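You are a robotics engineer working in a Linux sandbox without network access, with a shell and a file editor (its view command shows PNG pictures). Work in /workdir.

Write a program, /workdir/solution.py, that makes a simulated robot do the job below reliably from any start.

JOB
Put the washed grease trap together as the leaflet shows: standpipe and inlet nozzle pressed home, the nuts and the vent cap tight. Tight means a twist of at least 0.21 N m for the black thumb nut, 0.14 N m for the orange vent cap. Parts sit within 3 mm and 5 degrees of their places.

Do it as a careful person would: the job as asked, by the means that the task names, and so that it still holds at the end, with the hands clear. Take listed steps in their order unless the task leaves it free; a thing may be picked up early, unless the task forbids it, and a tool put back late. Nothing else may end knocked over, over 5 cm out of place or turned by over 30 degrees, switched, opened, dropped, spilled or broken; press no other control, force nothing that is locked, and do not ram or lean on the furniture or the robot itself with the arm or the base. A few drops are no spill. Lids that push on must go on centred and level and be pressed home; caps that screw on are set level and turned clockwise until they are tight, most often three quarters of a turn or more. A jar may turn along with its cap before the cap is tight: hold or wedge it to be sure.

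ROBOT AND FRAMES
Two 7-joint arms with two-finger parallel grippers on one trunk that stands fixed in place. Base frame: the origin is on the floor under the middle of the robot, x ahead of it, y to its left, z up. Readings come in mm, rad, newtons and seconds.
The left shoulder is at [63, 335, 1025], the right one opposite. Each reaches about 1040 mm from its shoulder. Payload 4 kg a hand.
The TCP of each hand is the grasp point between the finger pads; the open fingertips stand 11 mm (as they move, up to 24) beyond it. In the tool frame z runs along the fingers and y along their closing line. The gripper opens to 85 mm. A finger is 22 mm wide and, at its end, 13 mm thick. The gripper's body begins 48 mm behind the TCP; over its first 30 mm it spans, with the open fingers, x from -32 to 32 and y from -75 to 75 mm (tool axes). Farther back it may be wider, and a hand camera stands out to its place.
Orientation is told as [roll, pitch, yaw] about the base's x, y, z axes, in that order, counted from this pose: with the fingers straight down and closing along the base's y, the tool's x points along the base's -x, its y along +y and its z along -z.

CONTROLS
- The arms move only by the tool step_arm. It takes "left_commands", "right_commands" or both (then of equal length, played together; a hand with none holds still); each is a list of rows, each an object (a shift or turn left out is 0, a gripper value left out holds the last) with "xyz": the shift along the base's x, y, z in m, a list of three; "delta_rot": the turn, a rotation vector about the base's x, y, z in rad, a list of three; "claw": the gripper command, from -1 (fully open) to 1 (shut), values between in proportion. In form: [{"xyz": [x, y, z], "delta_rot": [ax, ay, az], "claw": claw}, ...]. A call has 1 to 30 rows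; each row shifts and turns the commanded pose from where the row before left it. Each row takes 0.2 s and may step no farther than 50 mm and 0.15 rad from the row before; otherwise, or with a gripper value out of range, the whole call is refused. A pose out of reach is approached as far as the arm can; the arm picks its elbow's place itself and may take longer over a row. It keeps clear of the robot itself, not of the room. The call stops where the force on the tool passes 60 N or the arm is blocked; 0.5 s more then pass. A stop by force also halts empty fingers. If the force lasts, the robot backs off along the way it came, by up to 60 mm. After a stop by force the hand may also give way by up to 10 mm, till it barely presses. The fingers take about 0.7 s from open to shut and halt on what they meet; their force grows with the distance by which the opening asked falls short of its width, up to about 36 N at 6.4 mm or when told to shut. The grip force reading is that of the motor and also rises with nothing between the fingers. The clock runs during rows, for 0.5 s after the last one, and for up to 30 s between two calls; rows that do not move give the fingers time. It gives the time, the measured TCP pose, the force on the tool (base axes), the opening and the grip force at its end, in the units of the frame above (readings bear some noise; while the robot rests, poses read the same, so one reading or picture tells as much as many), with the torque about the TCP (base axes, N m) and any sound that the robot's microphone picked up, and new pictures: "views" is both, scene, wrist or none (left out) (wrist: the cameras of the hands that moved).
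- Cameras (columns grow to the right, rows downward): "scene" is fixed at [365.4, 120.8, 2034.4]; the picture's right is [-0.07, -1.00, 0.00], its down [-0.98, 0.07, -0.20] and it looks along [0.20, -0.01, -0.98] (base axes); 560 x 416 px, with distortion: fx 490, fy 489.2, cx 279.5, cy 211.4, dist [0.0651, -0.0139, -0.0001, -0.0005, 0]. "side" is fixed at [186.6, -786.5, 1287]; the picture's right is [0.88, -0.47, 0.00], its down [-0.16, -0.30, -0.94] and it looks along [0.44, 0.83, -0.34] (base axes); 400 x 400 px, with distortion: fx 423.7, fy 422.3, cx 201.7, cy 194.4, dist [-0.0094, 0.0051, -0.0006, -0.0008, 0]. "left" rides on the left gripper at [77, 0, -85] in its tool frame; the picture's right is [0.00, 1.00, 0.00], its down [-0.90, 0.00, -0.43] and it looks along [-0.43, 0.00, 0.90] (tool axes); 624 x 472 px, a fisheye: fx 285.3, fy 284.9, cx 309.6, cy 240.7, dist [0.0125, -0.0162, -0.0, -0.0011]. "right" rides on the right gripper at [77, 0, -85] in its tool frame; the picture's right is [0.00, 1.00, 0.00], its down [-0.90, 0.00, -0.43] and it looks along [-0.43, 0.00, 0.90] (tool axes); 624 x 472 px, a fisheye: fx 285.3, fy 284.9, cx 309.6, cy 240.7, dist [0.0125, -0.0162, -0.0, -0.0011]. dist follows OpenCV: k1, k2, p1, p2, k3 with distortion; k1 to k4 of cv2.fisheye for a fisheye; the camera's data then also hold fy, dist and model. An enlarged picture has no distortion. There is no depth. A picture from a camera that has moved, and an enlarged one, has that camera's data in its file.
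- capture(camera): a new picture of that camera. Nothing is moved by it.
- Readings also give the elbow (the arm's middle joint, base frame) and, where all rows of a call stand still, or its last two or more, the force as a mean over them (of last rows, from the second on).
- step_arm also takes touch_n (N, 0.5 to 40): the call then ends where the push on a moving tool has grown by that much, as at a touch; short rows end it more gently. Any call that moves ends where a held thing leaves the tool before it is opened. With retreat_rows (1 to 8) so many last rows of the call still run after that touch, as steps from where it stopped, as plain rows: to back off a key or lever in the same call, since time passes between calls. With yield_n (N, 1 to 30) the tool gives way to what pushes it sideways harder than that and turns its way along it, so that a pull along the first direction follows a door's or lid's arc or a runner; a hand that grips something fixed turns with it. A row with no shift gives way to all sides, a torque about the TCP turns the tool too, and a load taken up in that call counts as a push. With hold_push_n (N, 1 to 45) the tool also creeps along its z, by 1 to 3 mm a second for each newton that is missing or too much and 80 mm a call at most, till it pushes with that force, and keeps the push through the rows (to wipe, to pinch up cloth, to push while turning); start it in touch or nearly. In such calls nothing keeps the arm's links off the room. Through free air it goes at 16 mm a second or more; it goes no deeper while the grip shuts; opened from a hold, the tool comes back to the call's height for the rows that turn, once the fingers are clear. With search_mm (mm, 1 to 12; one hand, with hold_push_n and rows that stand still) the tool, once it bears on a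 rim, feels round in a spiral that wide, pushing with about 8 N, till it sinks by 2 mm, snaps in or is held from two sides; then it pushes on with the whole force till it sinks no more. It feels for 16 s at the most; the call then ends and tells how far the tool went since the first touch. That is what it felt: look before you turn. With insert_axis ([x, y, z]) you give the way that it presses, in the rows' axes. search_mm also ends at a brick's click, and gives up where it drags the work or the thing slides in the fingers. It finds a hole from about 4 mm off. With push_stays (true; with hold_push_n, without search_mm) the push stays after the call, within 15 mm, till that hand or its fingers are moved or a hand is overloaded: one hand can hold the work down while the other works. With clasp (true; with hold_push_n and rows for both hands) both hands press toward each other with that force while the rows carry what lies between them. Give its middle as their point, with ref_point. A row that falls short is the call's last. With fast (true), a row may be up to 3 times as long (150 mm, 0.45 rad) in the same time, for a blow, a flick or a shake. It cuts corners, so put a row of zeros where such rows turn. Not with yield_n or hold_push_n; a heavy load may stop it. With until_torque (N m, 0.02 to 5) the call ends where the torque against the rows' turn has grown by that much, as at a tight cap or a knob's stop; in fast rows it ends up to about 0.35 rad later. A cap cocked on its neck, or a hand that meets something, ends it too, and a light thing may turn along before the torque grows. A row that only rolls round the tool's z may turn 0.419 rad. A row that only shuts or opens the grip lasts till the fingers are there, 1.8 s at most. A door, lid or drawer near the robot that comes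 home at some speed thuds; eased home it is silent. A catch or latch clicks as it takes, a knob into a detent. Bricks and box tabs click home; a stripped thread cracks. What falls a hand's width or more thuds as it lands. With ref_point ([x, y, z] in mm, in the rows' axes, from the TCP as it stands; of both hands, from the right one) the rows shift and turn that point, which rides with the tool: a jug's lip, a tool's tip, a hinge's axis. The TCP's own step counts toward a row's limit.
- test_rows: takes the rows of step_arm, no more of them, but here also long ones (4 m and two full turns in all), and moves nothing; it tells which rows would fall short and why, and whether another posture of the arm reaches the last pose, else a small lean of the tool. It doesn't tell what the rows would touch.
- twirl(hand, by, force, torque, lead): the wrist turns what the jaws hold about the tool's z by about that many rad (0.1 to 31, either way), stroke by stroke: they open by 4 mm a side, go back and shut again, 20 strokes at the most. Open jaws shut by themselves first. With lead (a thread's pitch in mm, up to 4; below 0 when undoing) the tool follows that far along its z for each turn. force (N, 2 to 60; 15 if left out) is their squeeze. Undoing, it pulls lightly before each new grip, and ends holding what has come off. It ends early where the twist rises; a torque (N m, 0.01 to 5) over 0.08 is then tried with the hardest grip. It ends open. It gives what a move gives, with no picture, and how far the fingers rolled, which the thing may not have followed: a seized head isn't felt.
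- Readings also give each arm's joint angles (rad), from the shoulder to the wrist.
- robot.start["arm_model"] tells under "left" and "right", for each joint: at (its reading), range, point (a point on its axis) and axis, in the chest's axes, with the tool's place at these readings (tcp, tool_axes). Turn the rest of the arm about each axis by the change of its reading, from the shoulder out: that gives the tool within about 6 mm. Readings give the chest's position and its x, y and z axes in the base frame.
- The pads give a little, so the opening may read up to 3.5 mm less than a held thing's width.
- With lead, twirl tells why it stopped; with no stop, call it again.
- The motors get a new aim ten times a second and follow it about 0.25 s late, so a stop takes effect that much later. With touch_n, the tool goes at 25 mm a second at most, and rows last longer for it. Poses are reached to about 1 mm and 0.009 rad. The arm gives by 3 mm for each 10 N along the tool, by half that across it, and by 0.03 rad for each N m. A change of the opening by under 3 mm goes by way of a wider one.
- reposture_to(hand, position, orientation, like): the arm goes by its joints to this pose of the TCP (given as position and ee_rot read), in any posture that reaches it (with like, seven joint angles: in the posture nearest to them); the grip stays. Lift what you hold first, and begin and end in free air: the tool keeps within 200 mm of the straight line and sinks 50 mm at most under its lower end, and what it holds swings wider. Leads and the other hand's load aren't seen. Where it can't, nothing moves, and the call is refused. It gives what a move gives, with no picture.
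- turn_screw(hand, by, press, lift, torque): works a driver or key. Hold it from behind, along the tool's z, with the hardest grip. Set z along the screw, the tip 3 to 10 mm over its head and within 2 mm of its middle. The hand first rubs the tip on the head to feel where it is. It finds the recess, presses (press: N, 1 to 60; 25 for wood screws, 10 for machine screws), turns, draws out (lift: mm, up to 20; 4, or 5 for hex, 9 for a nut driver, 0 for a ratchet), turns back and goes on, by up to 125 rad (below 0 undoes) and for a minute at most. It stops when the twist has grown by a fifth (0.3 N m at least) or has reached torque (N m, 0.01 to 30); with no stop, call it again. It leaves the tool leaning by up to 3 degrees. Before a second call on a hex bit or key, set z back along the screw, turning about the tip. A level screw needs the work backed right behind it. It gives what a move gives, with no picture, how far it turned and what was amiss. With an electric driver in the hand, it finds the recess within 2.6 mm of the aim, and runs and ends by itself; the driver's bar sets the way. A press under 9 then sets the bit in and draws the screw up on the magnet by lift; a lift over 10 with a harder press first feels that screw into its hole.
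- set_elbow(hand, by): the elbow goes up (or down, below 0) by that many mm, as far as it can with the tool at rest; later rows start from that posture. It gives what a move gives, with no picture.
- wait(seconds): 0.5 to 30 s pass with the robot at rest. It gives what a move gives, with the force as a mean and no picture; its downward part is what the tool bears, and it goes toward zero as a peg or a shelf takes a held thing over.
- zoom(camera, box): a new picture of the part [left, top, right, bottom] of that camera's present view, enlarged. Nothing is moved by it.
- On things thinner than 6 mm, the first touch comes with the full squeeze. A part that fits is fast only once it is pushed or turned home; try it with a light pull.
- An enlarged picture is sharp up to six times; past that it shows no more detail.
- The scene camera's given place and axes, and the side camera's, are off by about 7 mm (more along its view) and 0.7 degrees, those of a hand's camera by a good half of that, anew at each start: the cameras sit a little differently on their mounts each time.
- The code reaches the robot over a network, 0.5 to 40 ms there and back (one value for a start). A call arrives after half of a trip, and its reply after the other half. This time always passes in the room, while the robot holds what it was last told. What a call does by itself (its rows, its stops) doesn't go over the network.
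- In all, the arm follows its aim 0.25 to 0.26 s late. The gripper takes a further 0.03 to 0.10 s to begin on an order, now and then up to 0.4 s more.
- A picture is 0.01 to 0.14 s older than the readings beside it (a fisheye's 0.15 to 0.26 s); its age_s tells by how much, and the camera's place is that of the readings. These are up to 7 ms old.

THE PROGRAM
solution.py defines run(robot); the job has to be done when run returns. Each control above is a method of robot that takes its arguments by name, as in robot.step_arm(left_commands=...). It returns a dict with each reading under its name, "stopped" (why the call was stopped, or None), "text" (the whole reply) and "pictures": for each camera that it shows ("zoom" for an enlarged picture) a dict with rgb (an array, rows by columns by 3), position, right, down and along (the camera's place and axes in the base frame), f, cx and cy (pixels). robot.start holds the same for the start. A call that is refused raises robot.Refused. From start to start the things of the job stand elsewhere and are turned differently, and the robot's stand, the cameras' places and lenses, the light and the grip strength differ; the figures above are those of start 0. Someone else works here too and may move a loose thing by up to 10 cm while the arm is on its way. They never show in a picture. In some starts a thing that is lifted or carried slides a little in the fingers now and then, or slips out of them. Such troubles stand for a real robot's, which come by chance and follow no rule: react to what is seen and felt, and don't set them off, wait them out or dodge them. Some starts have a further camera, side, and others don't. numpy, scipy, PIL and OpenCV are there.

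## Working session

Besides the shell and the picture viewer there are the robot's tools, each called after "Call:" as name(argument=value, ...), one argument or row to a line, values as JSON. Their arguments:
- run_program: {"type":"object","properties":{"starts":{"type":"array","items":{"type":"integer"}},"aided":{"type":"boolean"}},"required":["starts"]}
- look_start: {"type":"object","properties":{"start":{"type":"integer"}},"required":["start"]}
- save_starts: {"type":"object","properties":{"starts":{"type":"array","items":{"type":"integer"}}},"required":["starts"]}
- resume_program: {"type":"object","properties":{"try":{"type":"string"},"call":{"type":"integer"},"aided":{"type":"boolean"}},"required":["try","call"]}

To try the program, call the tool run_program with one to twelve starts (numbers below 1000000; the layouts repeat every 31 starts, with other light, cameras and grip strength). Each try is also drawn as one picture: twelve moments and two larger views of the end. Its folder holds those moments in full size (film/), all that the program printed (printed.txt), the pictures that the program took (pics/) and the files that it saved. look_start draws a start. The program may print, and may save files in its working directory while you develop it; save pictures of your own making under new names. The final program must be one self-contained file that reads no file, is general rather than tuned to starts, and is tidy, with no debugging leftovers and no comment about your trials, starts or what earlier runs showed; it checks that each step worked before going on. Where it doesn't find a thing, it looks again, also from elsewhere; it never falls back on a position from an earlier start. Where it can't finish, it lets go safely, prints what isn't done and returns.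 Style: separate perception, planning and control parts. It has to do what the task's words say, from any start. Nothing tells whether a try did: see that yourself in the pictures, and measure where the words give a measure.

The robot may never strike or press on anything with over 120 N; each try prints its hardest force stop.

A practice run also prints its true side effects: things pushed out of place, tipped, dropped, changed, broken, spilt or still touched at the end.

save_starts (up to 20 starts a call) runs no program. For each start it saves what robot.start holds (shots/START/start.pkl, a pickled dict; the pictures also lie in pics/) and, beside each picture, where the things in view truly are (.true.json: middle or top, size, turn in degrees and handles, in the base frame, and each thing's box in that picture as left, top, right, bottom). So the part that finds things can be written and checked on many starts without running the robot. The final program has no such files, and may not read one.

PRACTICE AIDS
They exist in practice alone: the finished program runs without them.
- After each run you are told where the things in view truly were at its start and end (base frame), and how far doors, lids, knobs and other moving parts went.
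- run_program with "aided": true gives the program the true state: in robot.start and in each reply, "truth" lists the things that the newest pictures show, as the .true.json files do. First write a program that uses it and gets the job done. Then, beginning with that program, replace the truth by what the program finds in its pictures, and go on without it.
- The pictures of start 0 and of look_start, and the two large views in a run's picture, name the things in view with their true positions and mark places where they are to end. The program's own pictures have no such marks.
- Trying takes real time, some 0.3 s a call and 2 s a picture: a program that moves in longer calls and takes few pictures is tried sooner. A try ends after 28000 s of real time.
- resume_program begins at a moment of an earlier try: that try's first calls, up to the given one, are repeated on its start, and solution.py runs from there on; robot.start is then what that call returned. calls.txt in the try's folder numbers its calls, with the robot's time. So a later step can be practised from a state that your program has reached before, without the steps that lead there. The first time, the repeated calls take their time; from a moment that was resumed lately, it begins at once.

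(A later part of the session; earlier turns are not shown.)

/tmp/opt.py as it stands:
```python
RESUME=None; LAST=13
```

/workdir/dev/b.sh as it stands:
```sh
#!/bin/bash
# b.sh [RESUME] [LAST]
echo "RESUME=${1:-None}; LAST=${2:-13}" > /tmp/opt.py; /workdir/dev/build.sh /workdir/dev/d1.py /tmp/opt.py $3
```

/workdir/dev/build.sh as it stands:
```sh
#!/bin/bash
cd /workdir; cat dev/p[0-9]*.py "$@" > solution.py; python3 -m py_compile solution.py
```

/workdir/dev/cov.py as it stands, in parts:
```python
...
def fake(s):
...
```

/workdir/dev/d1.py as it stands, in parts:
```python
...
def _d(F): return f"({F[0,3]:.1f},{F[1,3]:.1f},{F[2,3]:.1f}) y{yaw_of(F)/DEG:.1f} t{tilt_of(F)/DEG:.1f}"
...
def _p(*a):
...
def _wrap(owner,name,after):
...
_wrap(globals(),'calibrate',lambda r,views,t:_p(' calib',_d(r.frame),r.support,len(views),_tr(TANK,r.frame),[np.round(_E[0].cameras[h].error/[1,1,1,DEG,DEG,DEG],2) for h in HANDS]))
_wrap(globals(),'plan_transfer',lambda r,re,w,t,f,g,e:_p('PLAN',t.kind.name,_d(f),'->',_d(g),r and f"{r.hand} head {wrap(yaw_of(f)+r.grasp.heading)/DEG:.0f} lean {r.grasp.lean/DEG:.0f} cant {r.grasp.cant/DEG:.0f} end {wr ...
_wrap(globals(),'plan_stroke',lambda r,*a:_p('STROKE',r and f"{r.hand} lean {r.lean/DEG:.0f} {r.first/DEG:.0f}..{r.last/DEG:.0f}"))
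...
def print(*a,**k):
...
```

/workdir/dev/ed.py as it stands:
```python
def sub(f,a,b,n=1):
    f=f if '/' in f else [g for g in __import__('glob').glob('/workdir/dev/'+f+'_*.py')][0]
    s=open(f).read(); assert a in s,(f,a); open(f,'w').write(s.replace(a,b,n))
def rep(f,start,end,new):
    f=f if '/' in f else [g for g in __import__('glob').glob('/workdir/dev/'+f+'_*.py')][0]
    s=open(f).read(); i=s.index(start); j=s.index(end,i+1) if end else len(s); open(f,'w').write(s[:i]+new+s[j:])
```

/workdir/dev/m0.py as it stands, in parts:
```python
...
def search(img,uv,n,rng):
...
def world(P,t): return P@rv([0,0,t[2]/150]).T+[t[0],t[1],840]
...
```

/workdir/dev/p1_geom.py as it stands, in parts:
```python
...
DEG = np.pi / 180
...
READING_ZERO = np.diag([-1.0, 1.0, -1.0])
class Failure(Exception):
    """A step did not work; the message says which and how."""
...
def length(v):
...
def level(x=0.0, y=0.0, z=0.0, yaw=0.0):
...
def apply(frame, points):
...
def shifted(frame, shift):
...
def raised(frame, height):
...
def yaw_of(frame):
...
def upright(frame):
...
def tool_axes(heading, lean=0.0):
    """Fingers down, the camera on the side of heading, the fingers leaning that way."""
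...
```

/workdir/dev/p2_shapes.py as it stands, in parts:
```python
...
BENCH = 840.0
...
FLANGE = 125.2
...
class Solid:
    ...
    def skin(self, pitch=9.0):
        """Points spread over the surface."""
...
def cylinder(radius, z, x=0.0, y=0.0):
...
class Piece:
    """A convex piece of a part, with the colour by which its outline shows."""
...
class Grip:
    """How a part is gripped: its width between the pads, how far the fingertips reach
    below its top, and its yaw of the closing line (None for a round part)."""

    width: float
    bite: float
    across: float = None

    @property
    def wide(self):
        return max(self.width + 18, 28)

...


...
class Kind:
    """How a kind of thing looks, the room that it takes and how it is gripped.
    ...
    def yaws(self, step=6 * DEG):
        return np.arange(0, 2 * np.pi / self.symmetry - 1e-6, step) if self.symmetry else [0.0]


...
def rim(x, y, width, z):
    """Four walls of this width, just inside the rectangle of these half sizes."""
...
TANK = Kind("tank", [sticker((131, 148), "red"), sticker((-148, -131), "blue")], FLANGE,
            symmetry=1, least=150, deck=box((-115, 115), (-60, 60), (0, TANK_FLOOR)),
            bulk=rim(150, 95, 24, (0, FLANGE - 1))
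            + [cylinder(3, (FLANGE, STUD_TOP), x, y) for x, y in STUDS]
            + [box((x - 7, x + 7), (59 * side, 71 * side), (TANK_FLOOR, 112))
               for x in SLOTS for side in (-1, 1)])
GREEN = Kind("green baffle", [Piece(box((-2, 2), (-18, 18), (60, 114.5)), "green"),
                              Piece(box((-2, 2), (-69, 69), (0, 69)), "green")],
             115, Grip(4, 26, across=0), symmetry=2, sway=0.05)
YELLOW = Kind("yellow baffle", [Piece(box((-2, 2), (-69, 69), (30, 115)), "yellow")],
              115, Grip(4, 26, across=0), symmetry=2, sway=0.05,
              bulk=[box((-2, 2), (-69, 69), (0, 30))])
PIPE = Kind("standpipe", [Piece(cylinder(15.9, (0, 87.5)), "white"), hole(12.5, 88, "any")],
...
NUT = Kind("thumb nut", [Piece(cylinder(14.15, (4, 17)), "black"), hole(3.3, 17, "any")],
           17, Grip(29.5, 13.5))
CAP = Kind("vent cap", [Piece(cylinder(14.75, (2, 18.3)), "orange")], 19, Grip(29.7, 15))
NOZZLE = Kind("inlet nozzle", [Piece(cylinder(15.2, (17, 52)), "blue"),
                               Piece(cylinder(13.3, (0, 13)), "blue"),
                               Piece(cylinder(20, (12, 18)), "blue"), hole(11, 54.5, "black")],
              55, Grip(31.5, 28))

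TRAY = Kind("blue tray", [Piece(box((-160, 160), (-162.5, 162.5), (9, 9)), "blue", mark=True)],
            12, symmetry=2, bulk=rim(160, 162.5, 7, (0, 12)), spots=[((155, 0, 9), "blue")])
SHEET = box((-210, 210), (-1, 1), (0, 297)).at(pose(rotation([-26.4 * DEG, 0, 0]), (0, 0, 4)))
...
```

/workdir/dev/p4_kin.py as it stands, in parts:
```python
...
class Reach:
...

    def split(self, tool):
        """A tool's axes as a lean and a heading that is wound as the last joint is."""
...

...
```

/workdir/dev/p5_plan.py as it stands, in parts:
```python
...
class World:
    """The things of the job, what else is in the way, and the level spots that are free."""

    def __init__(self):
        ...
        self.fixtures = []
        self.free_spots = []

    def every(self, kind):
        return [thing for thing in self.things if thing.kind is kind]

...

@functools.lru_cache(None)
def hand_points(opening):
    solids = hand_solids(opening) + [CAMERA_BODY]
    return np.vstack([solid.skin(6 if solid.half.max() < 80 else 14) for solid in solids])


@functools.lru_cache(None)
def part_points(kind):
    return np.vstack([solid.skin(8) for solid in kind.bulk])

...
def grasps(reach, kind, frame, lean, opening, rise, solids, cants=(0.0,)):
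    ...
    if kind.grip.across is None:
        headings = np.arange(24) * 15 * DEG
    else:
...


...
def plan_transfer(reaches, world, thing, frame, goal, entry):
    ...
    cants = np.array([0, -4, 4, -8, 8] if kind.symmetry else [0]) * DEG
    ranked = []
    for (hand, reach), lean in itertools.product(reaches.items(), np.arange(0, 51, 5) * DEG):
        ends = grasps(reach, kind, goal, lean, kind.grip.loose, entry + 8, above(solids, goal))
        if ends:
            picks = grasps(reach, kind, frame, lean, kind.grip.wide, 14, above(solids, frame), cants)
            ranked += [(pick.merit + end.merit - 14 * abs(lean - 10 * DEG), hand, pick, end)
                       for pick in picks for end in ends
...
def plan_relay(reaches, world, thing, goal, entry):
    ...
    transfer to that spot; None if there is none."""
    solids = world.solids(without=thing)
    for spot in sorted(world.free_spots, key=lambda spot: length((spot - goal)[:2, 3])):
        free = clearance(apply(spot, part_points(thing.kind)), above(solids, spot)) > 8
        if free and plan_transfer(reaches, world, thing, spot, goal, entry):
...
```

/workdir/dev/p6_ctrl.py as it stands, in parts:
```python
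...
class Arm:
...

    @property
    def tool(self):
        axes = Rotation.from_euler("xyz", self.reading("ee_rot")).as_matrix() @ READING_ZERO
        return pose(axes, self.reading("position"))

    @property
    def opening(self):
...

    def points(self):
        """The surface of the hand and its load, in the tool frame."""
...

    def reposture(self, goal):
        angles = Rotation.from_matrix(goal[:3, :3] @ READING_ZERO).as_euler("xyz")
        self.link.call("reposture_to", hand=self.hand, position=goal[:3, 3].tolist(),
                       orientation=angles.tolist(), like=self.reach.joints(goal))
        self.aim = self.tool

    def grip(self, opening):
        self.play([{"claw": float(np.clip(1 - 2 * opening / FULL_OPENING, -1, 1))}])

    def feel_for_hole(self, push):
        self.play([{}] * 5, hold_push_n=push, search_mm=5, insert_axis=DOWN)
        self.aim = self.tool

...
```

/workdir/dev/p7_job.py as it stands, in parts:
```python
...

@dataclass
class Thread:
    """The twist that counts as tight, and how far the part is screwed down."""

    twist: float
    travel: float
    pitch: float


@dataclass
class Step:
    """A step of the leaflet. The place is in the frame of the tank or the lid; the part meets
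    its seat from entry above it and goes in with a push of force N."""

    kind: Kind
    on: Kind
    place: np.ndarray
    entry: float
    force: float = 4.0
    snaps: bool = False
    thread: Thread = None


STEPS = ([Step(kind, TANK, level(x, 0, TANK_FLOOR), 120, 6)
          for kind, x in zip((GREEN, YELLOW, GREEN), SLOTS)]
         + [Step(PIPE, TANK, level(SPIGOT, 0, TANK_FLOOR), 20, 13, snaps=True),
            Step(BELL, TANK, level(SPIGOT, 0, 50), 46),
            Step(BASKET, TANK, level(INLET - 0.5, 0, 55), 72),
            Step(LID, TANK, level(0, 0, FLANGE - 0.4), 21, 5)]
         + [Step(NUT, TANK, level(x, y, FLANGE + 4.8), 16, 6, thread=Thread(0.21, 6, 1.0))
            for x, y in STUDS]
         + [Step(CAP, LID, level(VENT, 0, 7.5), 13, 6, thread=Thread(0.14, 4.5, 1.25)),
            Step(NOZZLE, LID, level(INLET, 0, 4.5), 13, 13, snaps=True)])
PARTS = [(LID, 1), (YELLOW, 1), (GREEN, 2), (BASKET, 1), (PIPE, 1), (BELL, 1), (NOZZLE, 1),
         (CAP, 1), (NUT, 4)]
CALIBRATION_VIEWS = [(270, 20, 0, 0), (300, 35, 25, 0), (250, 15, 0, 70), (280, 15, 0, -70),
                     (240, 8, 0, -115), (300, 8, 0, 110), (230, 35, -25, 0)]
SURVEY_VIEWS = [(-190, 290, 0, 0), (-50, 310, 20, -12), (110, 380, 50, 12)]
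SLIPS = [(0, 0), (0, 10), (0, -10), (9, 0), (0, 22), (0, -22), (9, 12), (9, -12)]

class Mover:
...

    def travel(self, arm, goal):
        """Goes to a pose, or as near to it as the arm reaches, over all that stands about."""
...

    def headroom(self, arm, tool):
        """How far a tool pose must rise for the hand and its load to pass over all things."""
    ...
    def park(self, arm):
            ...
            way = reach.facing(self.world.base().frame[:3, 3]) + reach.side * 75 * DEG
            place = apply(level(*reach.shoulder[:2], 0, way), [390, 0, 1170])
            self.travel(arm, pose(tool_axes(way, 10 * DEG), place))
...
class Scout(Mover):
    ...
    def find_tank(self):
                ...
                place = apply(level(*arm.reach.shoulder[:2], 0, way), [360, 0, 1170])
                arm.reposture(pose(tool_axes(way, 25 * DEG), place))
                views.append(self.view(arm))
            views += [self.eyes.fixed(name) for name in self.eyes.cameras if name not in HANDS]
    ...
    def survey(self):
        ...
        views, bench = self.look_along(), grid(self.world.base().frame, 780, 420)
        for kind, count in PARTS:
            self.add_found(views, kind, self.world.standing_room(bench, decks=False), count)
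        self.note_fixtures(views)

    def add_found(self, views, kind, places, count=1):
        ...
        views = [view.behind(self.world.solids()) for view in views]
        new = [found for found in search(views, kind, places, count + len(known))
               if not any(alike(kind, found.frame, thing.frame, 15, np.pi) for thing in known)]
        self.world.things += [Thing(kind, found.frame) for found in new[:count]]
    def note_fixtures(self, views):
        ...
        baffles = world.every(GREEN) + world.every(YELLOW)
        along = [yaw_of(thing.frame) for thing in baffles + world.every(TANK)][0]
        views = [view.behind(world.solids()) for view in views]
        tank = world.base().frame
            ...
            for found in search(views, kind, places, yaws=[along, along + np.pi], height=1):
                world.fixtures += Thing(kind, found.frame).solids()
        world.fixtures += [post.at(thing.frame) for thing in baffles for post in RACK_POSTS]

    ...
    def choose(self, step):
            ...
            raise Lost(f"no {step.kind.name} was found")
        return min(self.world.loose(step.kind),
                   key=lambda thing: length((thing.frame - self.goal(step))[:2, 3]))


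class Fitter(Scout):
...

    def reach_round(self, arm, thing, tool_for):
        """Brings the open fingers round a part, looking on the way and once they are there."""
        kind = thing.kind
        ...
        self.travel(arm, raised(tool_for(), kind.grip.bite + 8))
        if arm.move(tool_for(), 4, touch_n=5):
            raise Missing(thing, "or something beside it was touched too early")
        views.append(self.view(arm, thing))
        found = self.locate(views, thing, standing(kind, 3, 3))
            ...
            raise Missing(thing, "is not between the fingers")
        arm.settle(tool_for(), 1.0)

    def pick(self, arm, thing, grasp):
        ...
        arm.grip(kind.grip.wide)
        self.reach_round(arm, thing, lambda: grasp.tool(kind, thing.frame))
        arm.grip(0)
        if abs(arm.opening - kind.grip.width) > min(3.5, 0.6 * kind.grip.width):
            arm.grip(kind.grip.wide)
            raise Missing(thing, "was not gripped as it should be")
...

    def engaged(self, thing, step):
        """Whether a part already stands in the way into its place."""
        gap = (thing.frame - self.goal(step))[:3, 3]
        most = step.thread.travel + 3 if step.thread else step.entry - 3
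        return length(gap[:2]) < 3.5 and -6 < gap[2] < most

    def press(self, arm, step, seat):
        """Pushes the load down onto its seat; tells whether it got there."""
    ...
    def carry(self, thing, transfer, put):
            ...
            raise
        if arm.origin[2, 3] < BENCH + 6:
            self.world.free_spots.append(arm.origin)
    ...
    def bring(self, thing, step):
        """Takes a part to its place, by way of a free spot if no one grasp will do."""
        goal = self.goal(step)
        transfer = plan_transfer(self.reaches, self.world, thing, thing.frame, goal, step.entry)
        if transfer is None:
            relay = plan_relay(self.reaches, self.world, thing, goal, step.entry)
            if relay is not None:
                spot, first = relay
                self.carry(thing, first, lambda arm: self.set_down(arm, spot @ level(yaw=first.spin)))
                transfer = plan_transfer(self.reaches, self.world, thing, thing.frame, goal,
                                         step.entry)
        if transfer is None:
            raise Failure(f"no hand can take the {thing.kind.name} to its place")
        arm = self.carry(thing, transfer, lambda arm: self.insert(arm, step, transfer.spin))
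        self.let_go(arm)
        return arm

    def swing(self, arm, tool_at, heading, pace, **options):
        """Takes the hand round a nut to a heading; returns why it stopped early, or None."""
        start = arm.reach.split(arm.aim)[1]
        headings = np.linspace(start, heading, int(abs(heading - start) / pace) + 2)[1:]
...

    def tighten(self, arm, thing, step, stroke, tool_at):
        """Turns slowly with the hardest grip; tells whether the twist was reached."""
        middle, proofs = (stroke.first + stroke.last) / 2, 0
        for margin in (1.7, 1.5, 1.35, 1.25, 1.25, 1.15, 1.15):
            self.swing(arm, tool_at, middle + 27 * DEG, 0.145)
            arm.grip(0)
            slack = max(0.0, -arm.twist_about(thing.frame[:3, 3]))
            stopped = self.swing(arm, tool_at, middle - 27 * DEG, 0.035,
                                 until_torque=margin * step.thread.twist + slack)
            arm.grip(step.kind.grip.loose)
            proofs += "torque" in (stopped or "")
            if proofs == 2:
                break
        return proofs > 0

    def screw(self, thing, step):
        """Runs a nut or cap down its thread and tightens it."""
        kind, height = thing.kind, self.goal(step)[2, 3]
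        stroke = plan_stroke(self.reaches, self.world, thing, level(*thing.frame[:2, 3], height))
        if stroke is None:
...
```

```bash
cd /workdir; cat > /tmp/e.py <<'E'
import sys; sys.path.insert(0,'/workdir/dev')
from ed import *
# shapes
sub('p2','''    """How a part is gripped: its width between the pads, how far the fingertips reach
    below its top, and its yaw of the closing line (None for a round part)."""

    width: float
    bite: float
    across: float = None
''','''    """How a part is gripped: its width between the pads, how far the fingertips reach
    below its top, its yaw of the closing line (None for a round part), and by how much
    the fingers may stay higher where a rim is in their way."""

    width: float
    bite: float
    across: float = None
    spare: float = 0.0
''')
sub('p2','Grip(29.5, 13.5))','Grip(29.4, 13.5, spare=7))')
sub('p2','''CAP = Kind("vent cap", [Piece(cylinder(14.75, (2, 18.3)), "orange")], 19, Grip(29.7, 15))''',
'''CAP = Kind("vent cap", [Piece(cylinder(14.75, (2, 18.3)), "orange")],
           19, Grip(29.7, 15, spare=7))''')
sub('p2','55, Grip(31.5, 28))','55, Grip(31.2, 28))')
sub('p2','bulk=rim(160, 162.5, 7, (0, 12)), spots=[((155, 0, 9), "blue")])','bulk=rim(160, 162.5, 3.5, (0, 12)), spots=[((155, 0, 9), "blue")])\nTRAY_SPOTS = [level(x, y, 2.5) for x in (-100, 0, 100) for y in (-100, 0, 100)]')
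# kinematics
sub('p4','''    def split(self, tool):''','''    def upright_arm(self, tool):
        """The pose, shifted to where the upper arm stands nearly upright."""
        wrist = self.wrist(tool)
        return shifted(tool, apply(level(*self.shoulder, self.facing(wrist)), [355, 0, 445]) - wrist)

    def split(self, tool):''')
# planning
sub('p5','''    """The things of the job, what else is in the way, and the level spots that are free."""
''','''    """The things of the job, what else is in the way, the level spots that may be free,
    and the tool's poses at grips that went wrong."""
''')
sub('p5','''        self.free_spots = []
''','''        self.free_spots = []
        self.bad_grips = []
''')
sub('p5','''@functools.lru_cache(None)
def part_points''','''@functools.lru_cache(None)
def swept_points(opening, width):
    """The hand with its fingers both at an opening and shut on a width."""
    shut = [solid.skin(3) for solid in finger_solids(width)[::3] + finger_solids(opening)[::3]]
    return np.vstack([hand_points(opening)] + shut)


@functools.lru_cache(None)
def part_points''')
rep('p5','@dataclass\nclass Grasp:','@dataclass\nclass Transfer','''@dataclass
class Grasp:
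    """One way of having a part in the hand where it stands; the fingers stay higher by shy."""

    heading: float
    lean: float
    cant: float
    shy: float
    side: int
    merit: float = 0.0

    def tool(self, kind, frame, canted=True):
        heading = yaw_of(frame) + self.heading
        return grasp_pose(kind, raised(frame, self.shy), heading, self.lean, self.cant * canted)


def grasps(reach, kind, frame, lean, opening, rise, solids, ways=((0.0, 0.0),), bad=()):
    """The best grasps, in any of the ways (cant and shy), that are clear of the solids and
    from which the hand can rise straight. Those that close as a bad one did count less."""
    if kind.grip.across is None:
        headings = np.arange(36) * 10 * DEG
    else:
        headings = kind.grip.across + np.array([90, -90]) * DEG
    points, found = swept_points(opening, kind.grip.width), []
    for (side, heading), (cant, shy) in itertools.product(enumerate(headings), ways):
        grasp = Grasp(heading, lean, cant, shy, side)
        tool = grasp.tool(kind, frame)
        slack = min(reach.slack(tool), reach.slack(raised(tool, rise)))
        room = clearance(apply(tool, points), solids) if slack >= 0 else 0
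        if room >= (0.5 if shy else 2):
            repeats = sum(length((tool - other)[:3, 3]) < 20 and abs(tool[:3, 1] @ other[:3, 1]) > 0.94
                          for other in bad)
            grasp.merit = (8 * np.sqrt(room) + 1.5 * np.sqrt(min(slack, 40)) - 20 * repeats
                           - 1.5 * reach.angles(tool)[2] ** 2 - 70 * abs(cant) - 1.5 * shy)
            found.append(grasp)
    return sorted(found, key=lambda grasp: -grasp.merit)[:4]


''')
sub('p5','''            picks = grasps(reach, kind, frame, lean, kind.grip.wide, 14, above(solids, frame), cants)
''','''            ways = [(cant, 0.0) for cant in cants]
            ways += [(0.0, kind.grip.spare)] * bool(kind.grip.spare and lean < 12 * DEG)
            picks = grasps(reach, kind, frame, lean, kind.grip.wide, 14, above(solids, frame),
                           ways, world.bad_grips)
''')
sub('p5','''    solids = world.solids(without=thing)
    for spot in sorted(world.free_spots, key=lambda spot: length((spot - goal)[:2, 3])):
''','''    solids, spots = world.solids(without=thing), [] if thing.kind.sway else world.free_spots
    for spot in sorted(spots, key=lambda spot: length((spot - goal)[:2, 3])):
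''')
# control
sub('p6','''    def points(self):''','''    @property
    def wound(self):
        """Whether the arm has wound one of its turning joints round toward its end."""
        return np.abs(self.reading("joint angles")[0:5:2]).max() > 2.3

    def points(self):''')
rep('p6','    def reposture(self, goal):','    def grip(','''    def reposture(self, goal):
        """Goes by the joints to a pose, with the elbow up; tells whether there was a way."""
        angles = Rotation.from_matrix(goal[:3, :3] @ READING_ZERO).as_euler("xyz")
        try:
            self.link.call("reposture_to", hand=self.hand, position=goal[:3, 3].tolist(),
                           orientation=angles.tolist(), like=self.reach.joints(goal))
        except self.link.robot.Refused:
            return False
        self.aim = self.tool
        return True

''')
# job
rep('p7','    def travel(self, arm, goal):','    def headroom','''    def go(self, arm, goal):
        """Goes toward a pose over all that stands about; tells whether the hand got as near
        to it as the arm reaches."""
        way = route(arm.reach, arm.aim, goal, arm.points(), self.world.ceiling(arm.load))
        stopped = arm.follow(way + way[-1:])
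        self.check_load(arm, stopped)
        if stopped:
            raise Failure(f"the {arm.hand} arm met something on its way")
        arrived = arm.miss(way[-1]) < 5
        arm.aim = arm.aim if arrived else arm.tool
        return arrived

    def travel(self, arm, goal):
        """Goes to a pose; if the arm's joints wind up on the way, it unwinds them first."""
        if self.go(arm, goal) and not arm.wound:
            return
        for _ in range(2):
            rest = arm.reach.upright_arm(arm.aim)
            self.go(arm, rest)
            arm.reposture(rest)
            if self.go(arm, goal):
                return
        raise Failure(f"the {arm.hand} arm does not get where it should")

''')
sub('p7','[390, 0, 1170]','[440, 0, 1170]')
sub('p7','''                arm.reposture(pose(tool_axes(way, 25 * DEG), place))
''','''                if not arm.reposture(pose(tool_axes(way, 25 * DEG), place)):
                    self.travel(arm, pose(tool_axes(way, 25 * DEG), place))
''')
sub('p7','''                world.fixtures += Thing(kind, found.frame).solids()
''','''                frame = level(*found.frame[:2, 3], BENCH, yaw_of(found.frame))
                world.fixtures += Thing(kind, frame).solids()
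                world.free_spots += [frame @ spot for spot in TRAY_SPOTS if kind is TRAY]
''')
sub('p7','''        return min(self.world.loose(step.kind),
                   key=lambda thing: length((thing.frame - self.goal(step))[:2, 3]))
''','''        goal = self.goal(step)
        things = sorted(self.world.loose(step.kind),
                        key=lambda thing: length((thing.frame - goal)[:2, 3]))
        for thing in things if len(things) > 1 else []:
            if self.engaged(thing, step) or self.transfer(thing, step):
                return thing
        return things[0]

    def engaged(self, thing, step):
        """Whether a part already stands in the way into its place."""
        gap = (thing.frame - self.goal(step))[:3, 3]
        most = step.thread.travel + 3 if step.thread else step.entry - 3
        return length(gap[:2]) < 3.5 and -6 < gap[2] < most

    def transfer(self, thing, step):
        return plan_transfer(self.reaches, self.world, thing, thing.frame, self.goal(step),
                             step.entry)
''')
rep('p7','''    def engaged(self, thing, step):
        """Whether a part already stands in the way into its place."""
        gap = (thing.frame - self.goal(step))[:3, 3]
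        most = step.thread.travel + 3 if step.thread else step.entry - 3
        return length(gap[:2]) < 3.5 and -6 < gap[2] < most

    def press''','''(self, arm, step, seat):''','    def press')
rep('p7','        goal = self.goal(step)\n        transfer = plan_transfer','        if transfer is None:\n            raise','''        transfer = self.transfer(thing, step)
        if transfer is None:
            relay = plan_relay(self.reaches, self.world, thing, self.goal(step), step.entry)
            if relay is not None:
                spot = relay[0] @ level(yaw=relay[1].spin)
                self.carry(thing, relay[1], lambda arm: self.set_down(arm, spot))
                transfer = self.transfer(thing, step)
''')
sub('p7','if arm.origin[2, 3] < BENCH + 6:','if arm.origin[2, 3] < BENCH + 6 and not thing.kind.sway:')
sub('p7','''    def reach_round(self, arm, thing, tool_for):
        """Brings the open fingers round a part, looking on the way and once they are there."""''',
'''    def reach_round(self, arm, thing, tool_for, spare=0.0):
        """Brings the open fingers round a part, looking on the way and once they are there.
        If they come down on something, they may stay higher by up to spare."""''')
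sub('p7','''        if arm.move(tool_for(), 4, touch_n=5):
            raise Missing(thing, "or something beside it was touched too early")
''','''        shy = (arm.tool - tool_for())[2, 3] + 3 if arm.move(tool_for(), 4, touch_n=5) else 0
        if shy > spare:
            self.world.bad_grips.append(arm.tool)
            raise Missing(thing, "or something beside it was touched too early")
''')
sub('p7','''        shy = (arm.tool - tool_for())[2, 3] + 3 if arm.move(tool_for(), 4, touch_n=5) else 0
''','''        touched = arm.move(tool_for(), 4, touch_n=5)
        shy = max((arm.tool - tool_for())[2, 3], 0) + 3 if touched else 0
''')
sub('p7','arm.settle(tool_for(), 1.0)','arm.settle(raised(tool_for(), shy), 1.0)')
sub('p7','''        self.reach_round(arm, thing, lambda: grasp.tool(kind, thing.frame))
        arm.grip(0)
        if abs(arm.opening - kind.grip.width) > min(3.5, 0.6 * kind.grip.width):
''','''        spare = kind.grip.spare + 3 - grasp.shy
        self.reach_round(arm, thing, lambda: grasp.tool(kind, thing.frame), spare + 1)
        arm.grip(0)
        if not -2.4 < arm.opening - kind.grip.width < 1.5:
            self.world.bad_grips.append(arm.tool)
''')
sub('p7','''        spare = kind.grip.spare + 3 - grasp.shy
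        self.reach_round(arm, thing, lambda: grasp.tool(kind, thing.frame), spare + 1)
''','''        spare = kind.grip.spare + 3 - grasp.shy
        self.reach_round(arm, thing, lambda: grasp.tool(kind, thing.frame), spare)
''')
rep('p7','    def tighten(self','    def screw','''    def tighten(self, arm, thing, step, stroke, tool_at):
        """Turns a nut or cap till it is tight, and on till the twist is well beyond that or
        the pads slip; tells whether it then holds the twist."""
        middle = (stroke.first + stroke.last) / 2

        def resists(margin):
            self.swing(arm, tool_at, middle + 27 * DEG, 0.145)
            arm.grip(0)
            slack = max(0.0, -arm.twist_about(thing.frame[:3, 3]))
            stopped = self.swing(arm, tool_at, middle - 27 * DEG, 0.035,
                                 until_torque=margin * step.thread.twist + slack)
            arm.grip(step.kind.grip.loose)
            return "torque" in (stopped or "")

        if not any(resists(1.2) for _ in range(8)):
            return False
        return any([resists(2.5), resists(2.5)]) or resists(1.5) or resists(1.2)

''')
E
python3 /tmp/e.py; dev/build.sh; grep -n "def engaged\|def press" dev/p7*.py; grep -n "level(x, y, 2.5)" dev/p2*
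```

```text
334:    def engaged(self, thing, step):
431:    def press(self, arm, step, seat):
199:TRAY_SPOTS = [level(x, y, 2.5) for x in (-100, 0, 100) for y in (-100, 0, 100)]
```

```bash
cd /workdir; cat > /tmp/e.py <<'E'
import sys; sys.path.insert(0,'/workdir/dev')
from ed import *
sub('p2','level(x, y, 2.5)','level(x, y, 3.5)')
sub('p5','np.arange(36) * 10 * DEG','np.arange(24) * 15 * DEG')
sub('p5','''    """The things of the job, what else is in the way, the level spots that may be free,
    and the tool's poses at grips that went wrong."""
''','''    """The things of the job, what else is in the way, the level spots that may be free,
    the tool's poses at grips that went wrong, and the yaw along the bench."""
''')
sub('p5','''        self.bad_grips = []
''','''        self.bad_grips = []
        self.along = 0.0
''')
sub('p7','''        for kind, count in PARTS:
            self.add_found(views, kind, self.world.standing_room(bench, decks=False), count)
        self.note_fixtures(views)
''','''        for kind, count in FLAT_PARTS:
            self.add_found(views, kind, self.world.standing_room(bench, decks=False), count)
        self.note_fixtures(views)
        for kind, count in ROUND_PARTS:
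            self.add_found(views, kind, self.world.standing_room(bench, decks=False), count)
''')
rep('p7','PARTS = [(LID','CALIBRATION_VIEWS =','''FLAT_PARTS = [(LID, 1), (YELLOW, 1), (GREEN, 2), (BASKET, 1)]
ROUND_PARTS = [(PIPE, 1), (BELL, 1), (NOZZLE, 1), (CAP, 1), (NUT, 4)]
''')
sub('p7','''        new = [found for found in search(views, kind, places, count + len(known))
''','''        yaws = kind.yaws() if kind.symmetry else [self.world.along]
        new = [found for found in search(views, kind, places, count + len(known), yaws)
''')
sub('p7','''        along = [yaw_of(thing.frame) for thing in baffles + world.every(TANK)][0]
''','''        along = world.along = yaw_of((baffles + world.every(TANK))[0].frame)
''')
sub('p2','''        return np.arange(0, 2 * np.pi / self.symmetry - 1e-6, step) if self.symmetry else [0.0]''',
'''        return np.arange(0, 2 * np.pi / self.symmetry - 1e-6, step)''')
E
python3 /tmp/e.py; dev/build.sh; cat > dev/mc.py <<'E'
import sys; sys.path.insert(0,'/workdir/dev')
from cov import *
rng=np.random.default_rng(int(sys.argv[1]))
def world(s):
    f,T=fake(s); w=f.world; tank=w.base().frame
    lid=[t for t in T if 'lid' in t['name']][0]; L=level(*lid['centre'][:2],BENCH,round(lid['yaw']/45)*45*DEG)
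    side=np.sign(L[:3,1]@L[:3,3]); tray=shifted(L,-58*side*L[:3,1]); w.along=yaw_of(L)
    w.fixtures+=Thing(TRAY,tray).solids(); w.free_spots+=[tray@p for p in TRAY_SPOTS]
    w.things.append(Thing(LID,tank@STEPS[6].place,True))
    near=[h for h,r in f.reaches.items() if sum(lookout(r,apply(tank,[0,0,FLANGE]),d,*np.array(a)*DEG) is not None for d,*a in CALIBRATION_VIEWS)>=5]
    f.reaches={h:f.reaches[h] for h in near}
    return f,T,tray,side
def outcome(f,t,step):
    t0=time.process_time(); tr=f.transfer(t,step)
    if tr: return f"D{tr.hand[0]}{tr.grasp.lean/DEG:.0f}{'s'*bool(tr.grasp.shy)}"
    r=plan_relay(f.reaches,f.world,t,f.goal(step),step.entry)
    return (f"R{r[1].hand[0]}{r[1].grasp.lean/DEG:.0f}{'s'*bool(r[1].grasp.shy)}" if r else 'NONE')+f"({time.process_time()-t0:.0f}s)"
if __name__=='__main__':
  for s in map(int,sys.argv[2:]):
    f,T,tray,side=world(s); w=f.world
    for t in T:
        k=NUT if 'nut' in t['name'] else CAP if 'cap' in t['name'] else None
        if k: w.things.append(Thing(k,level(*t['centre'][:2],t['centre'][2]-k.height/2,w.along)))
    out=[]
    for step in STEPS[7:12]:
        t=f.choose(step); out.append(outcome(f,t,step)); t.frame=f.goal(step); t.fitted=True
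    print(s,list(f.reaches),out,flush=True)
E
(python3 dev/mc.py 0 0 1 2 3 4 5 6 7 8 9 > /tmp/o1 2>&1 &  python3 dev/mc.py 0 10 11 12 13 14 15 16 17 18 19 > /tmp/o2 2>&1; wait); cat /tmp/o1 /tmp/o2
```

```text
0 ['left', 'right'] ['Dl25', 'Dl10', 'Dl10', 'Dl20', 'Dl10']
1 ['left', 'right'] ['Dl10', 'Dr30', 'Dl10', 'Dl10', 'Dl10']
2 ['left', 'right'] ['Dl30', 'Dr25', 'Dl20', 'Dl15', 'Dl25']
3 ['left', 'right'] ['Dl20', 'Dr35', 'Dl10', 'Dl10', 'Dl10']
4 ['left', 'right'] ['Dl10', 'Dr35', 'Dl20', 'Dl15', 'Dl20']
5 ['left', 'right'] ['Dl10', 'Dr30', 'Dl10', 'Dl10', 'Dl10']
6 ['left', 'right'] ['Dl30', 'Dr25', 'Dl10', 'Dl10', 'Dl15']
7 ['left', 'right'] ['Dl10', 'Dr20', 'Dl10s', 'Dl15', 'Dl20']
8 ['left', 'right'] ['Dl10', 'Dr25', 'Dl15', 'Dl10', 'Dl20']
9 ['left', 'right'] ['Dl10', 'Dr35', 'Dl15', 'Dl10', 'Dl15']
10 ['left', 'right'] ['Dr10', 'Dr10', 'Dr0', 'Dr15', 'Dr15']
11 ['left', 'right'] ['Dl30', 'Dr25', 'Dl15', 'Dl10', 'Dr15']
12 ['left', 'right'] ['Dl10', 'Dl20', 'Dl10', 'Dl10', 'Dl10']
13 ['left', 'right'] ['Dl10', 'Dr30', 'Dl10', 'Dl15', 'Dr10']
14 ['left', 'right'] ['Dl0', 'Dl10', 'Dl10', 'Dl10', 'Dl10']
15 ['left', 'right'] ['Dl10', 'Dr30', 'Dl10', 'Dl10', 'Dl10']
16 ['left', 'right'] ['Dl0', 'Dl20', 'Dl10', 'Dl10', 'Dl10']
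17 ['left', 'right'] ['Dl0', 'Dr15', 'Dl10', 'Dl10', 'Dl10']
18 ['left', 'right'] ['Dl0s', 'Dl25', 'Dl10', 'Dl10', 'Dl10']
19 ['left', 'right'] ['Dl5', 'Dr15', 'Dl10', 'Dl10', 'Dl10']
```

```bash
cd /workdir; cat > dev/mc2.py <<'E'
import sys; sys.path.insert(0,'/workdir/dev')
from mc import *
import collections
C=collections.Counter()
for s in map(int,sys.argv[2:]):
    f,T,tray,side=world(s); w=f.world; tank=w.base().frame
    toward=np.sign(tray[:3,0]@(tank-tray)[:3,3]); n=0; out=[]
    while n<8:
        x,y=rng.uniform(-330,260),rng.uniform(-192,40)
        if rng.random()<.5: x,y=rng.uniform(110,260),rng.uniform(-192,-60)
        p=apply(tray,[x*toward,y*side,0]); inside=abs(x)<160 and abs(y)<162
        F=level(p[0],p[1],843.5 if inside else 839.5,w.along)
        if clearance(apply(F,part_points(NUT)),w.solids())<0.3: continue
        n+=1; t=Thing(NUT,F); w.things.append(t); step=STEPS[7+rng.integers(4)]
        o=outcome(f,t,step); w.things.remove(t); C[o[0]+'s'*('s(' in o or o.endswith('s'))]+=1
        if o[0]!='D': out.append(f"{o}@{x:.0f},{y:.0f} tank{clearance(p[None]+[0,0,20],w.solids()[4:],99):.0f}")
    print(s,out,flush=True)
print(C)
E
(timeout 560 python3 dev/mc2.py 1 0 1 2 3 4 5 6 7 8 9 > /tmp/o1 2>&1 &  timeout 560 python3 dev/mc2.py 2 10 11 12 13 14 15 16 17 18 19 > /tmp/o2 2>&1; wait); cat /tmp/o1 /tmp/o2
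```

```text
0 ['NONE(33s)@237,-24 tank28']
1 ['NONE(42s)@182,-74 tank15']
2 ['NONE(37s)@243,-12 tank34']
3 ['NONE(34s)@156,-60 tank38']
4 ['NONE(48s)@191,-132 tank21', 'NONE(45s)@235,29 tank25', 'Rl10s(6s)@128,-144 tank69']
5 ['NONE(49s)@161,-77 tank19']
6 ['NONE(41s)@240,-86 tank21', 'NONE(35s)@136,-128 tank42']
10 ['NONE(41s)@175,-104 tank27', 'NONE(44s)@187,-74 tank14']
11 []
12 []
13 ['NONE(47s)@237,-27 tank20']
14 ['NONE(32s)@180,-145 tank27', 'NONE(42s)@251,-110 tank19']
15 []
16 ['NONE(45s)@258,-95 tank34']
17 []
18 []
19 ['NONE(45s)@250,-86 tank28']
Counter({'D': 70, 'N': 7, 'Ds': 3})
```

```bash
cd /workdir; cat > /tmp/e.py <<'E'
import sys; sys.path.insert(0,'/workdir/dev')
from ed import *
sub('p5','''    ranked = []
    for (hand, reach), lean in itertools.product(reaches.items(), np.arange(0, 51, 5) * DEG):
''','''    leans, ranked = np.arange(0 if kind.symmetry else -35, 51, 5) * DEG, []
    for (hand, reach), lean in itertools.product(reaches.items(), leans):
''')
sub('p5','kind.grip.spare and lean < 12 * DEG','kind.grip.spare and abs(lean) < 17 * DEG')
E
python3 /tmp/e.py; (timeout 570 python3 dev/mc2.py 1 0 1 2 3 4 5 6 7 8 9 > /tmp/o1 2>&1 &  timeout 570 python3 dev/mc2.py 2 10 11 12 13 14 15 16 17 18 19 > /tmp/o2 2>&1; wait); cat /tmp/o1 /tmp/o2
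```

```text
0 ['NONE(57s)@237,-24 tank28']
1 ['NONE(68s)@182,-74 tank15']
2 ['NONE(48s)@243,-12 tank34']
3 ['Rl-15s(10s)@156,-60 tank38']
4 ['NONE(80s)@191,-132 tank21', 'NONE(56s)@235,29 tank25']
5 ['NONE(74s)@161,-77 tank19']
10 ['NONE(77s)@187,-74 tank14']
11 []
12 []
13 ['NONE(70s)@237,-27 tank20']
14 ['NONE(69s)@251,-110 tank19']
15 []
16 ['NONE(63s)@258,-95 tank34']
17 []
18 []
```

```bash
cd /workdir; cat > dev/x8.py <<'E'

# ---- how much further do the nuts turn after the job
import resource
_F=[None]
_wrap(Fitter,'__init__',lambda r,s,robot:_F.__setitem__(0,s))
_run2=run
def _yaw(f,thing):
    ts=[t for t in f.link.latest.get('truth',[]) if length(np.array(t['centre'])-apply(thing.frame,[0,0,9]))<8]
    return round(ts[0]['yaw']) if ts else None
def _probe(f):
    for step in STEPS:
        if not step.thread: continue
        try: goal=f.goal(step)
        except IndexError: return
        ts=[t for t in f.world.every(step.kind) if t.fitted and length((t.frame-goal)[:3,3])<5]
        if not ts: continue
        thing=ts[0]; kind=thing.kind; height=goal[2,3]
        stroke=plan_stroke(f.reaches,f.world,thing,level(*thing.frame[:2,3],height))
        if stroke is None: continue
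        tool_at=lambda h:grasp_pose(kind,level(*thing.frame[:2,3],height),h,stroke.lean)
        arm=f.use(stroke.hand); arm.grip(kind.grip.loose); mid=(stroke.first+stroke.last)/2
        f.reach_round(arm,thing,lambda:tool_at(mid)); out=[]
        for k in range(3):
            f.swing(arm,tool_at,mid+27*DEG,0.145); arm.grip(0); out.append(f'|y{_yaw(f,thing)}')
            for i in range(1,7):
                f.swing(arm,tool_at,mid+(27-9*i)*DEG,0.035)
                out.append(f"{arm.twist_about(thing.frame[:3,3]):.2f}/{_yaw(f,thing)}")
            force=arm.reading('grasp_force'); arm.grip(kind.grip.loose)
        _p('PROBE',kind.name,round(stroke.lean/DEG),force,' '.join(out))
        arm.move(arm.reach.drawn_in(raised(arm.aim,25)),8)
def run(robot):
    _run2(robot); _p('===== STEP 13 end, MB',resource.getrusage(0).ru_maxrss/1e3)
    if PROBE and 'truth' in robot.start:
        try: _probe(_F[0])
        except Failure as e: _p('probe failed',e)
        for arm in _F[0].arms.values(): _F[0].withdraw(arm)
PROBE=True
E
cat >> dev/d1.py <<'E'
def _go(r,s,arm,goal):
    if arm.wound or not r: _p('  WOUND' if r else '  SHORT',arm.hand,np.round(arm.reading('joint angles'),1),_d(goal))
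_wrap(Mover,'go',_go)
_wrap(Arm,'reposture',lambda r,a,g:_p('  reposture',a.hand,r,np.round(a.reading('joint angles'),1)))
E
sed -i 's/cant {r.grasp.cant\/DEG:.0f} end/cant {r.grasp.cant\/DEG:.0f} shy {r.grasp.shy} end/' dev/d1.py; dev/b.sh None 13 dev/x8.py
```

```text
(no output)
```

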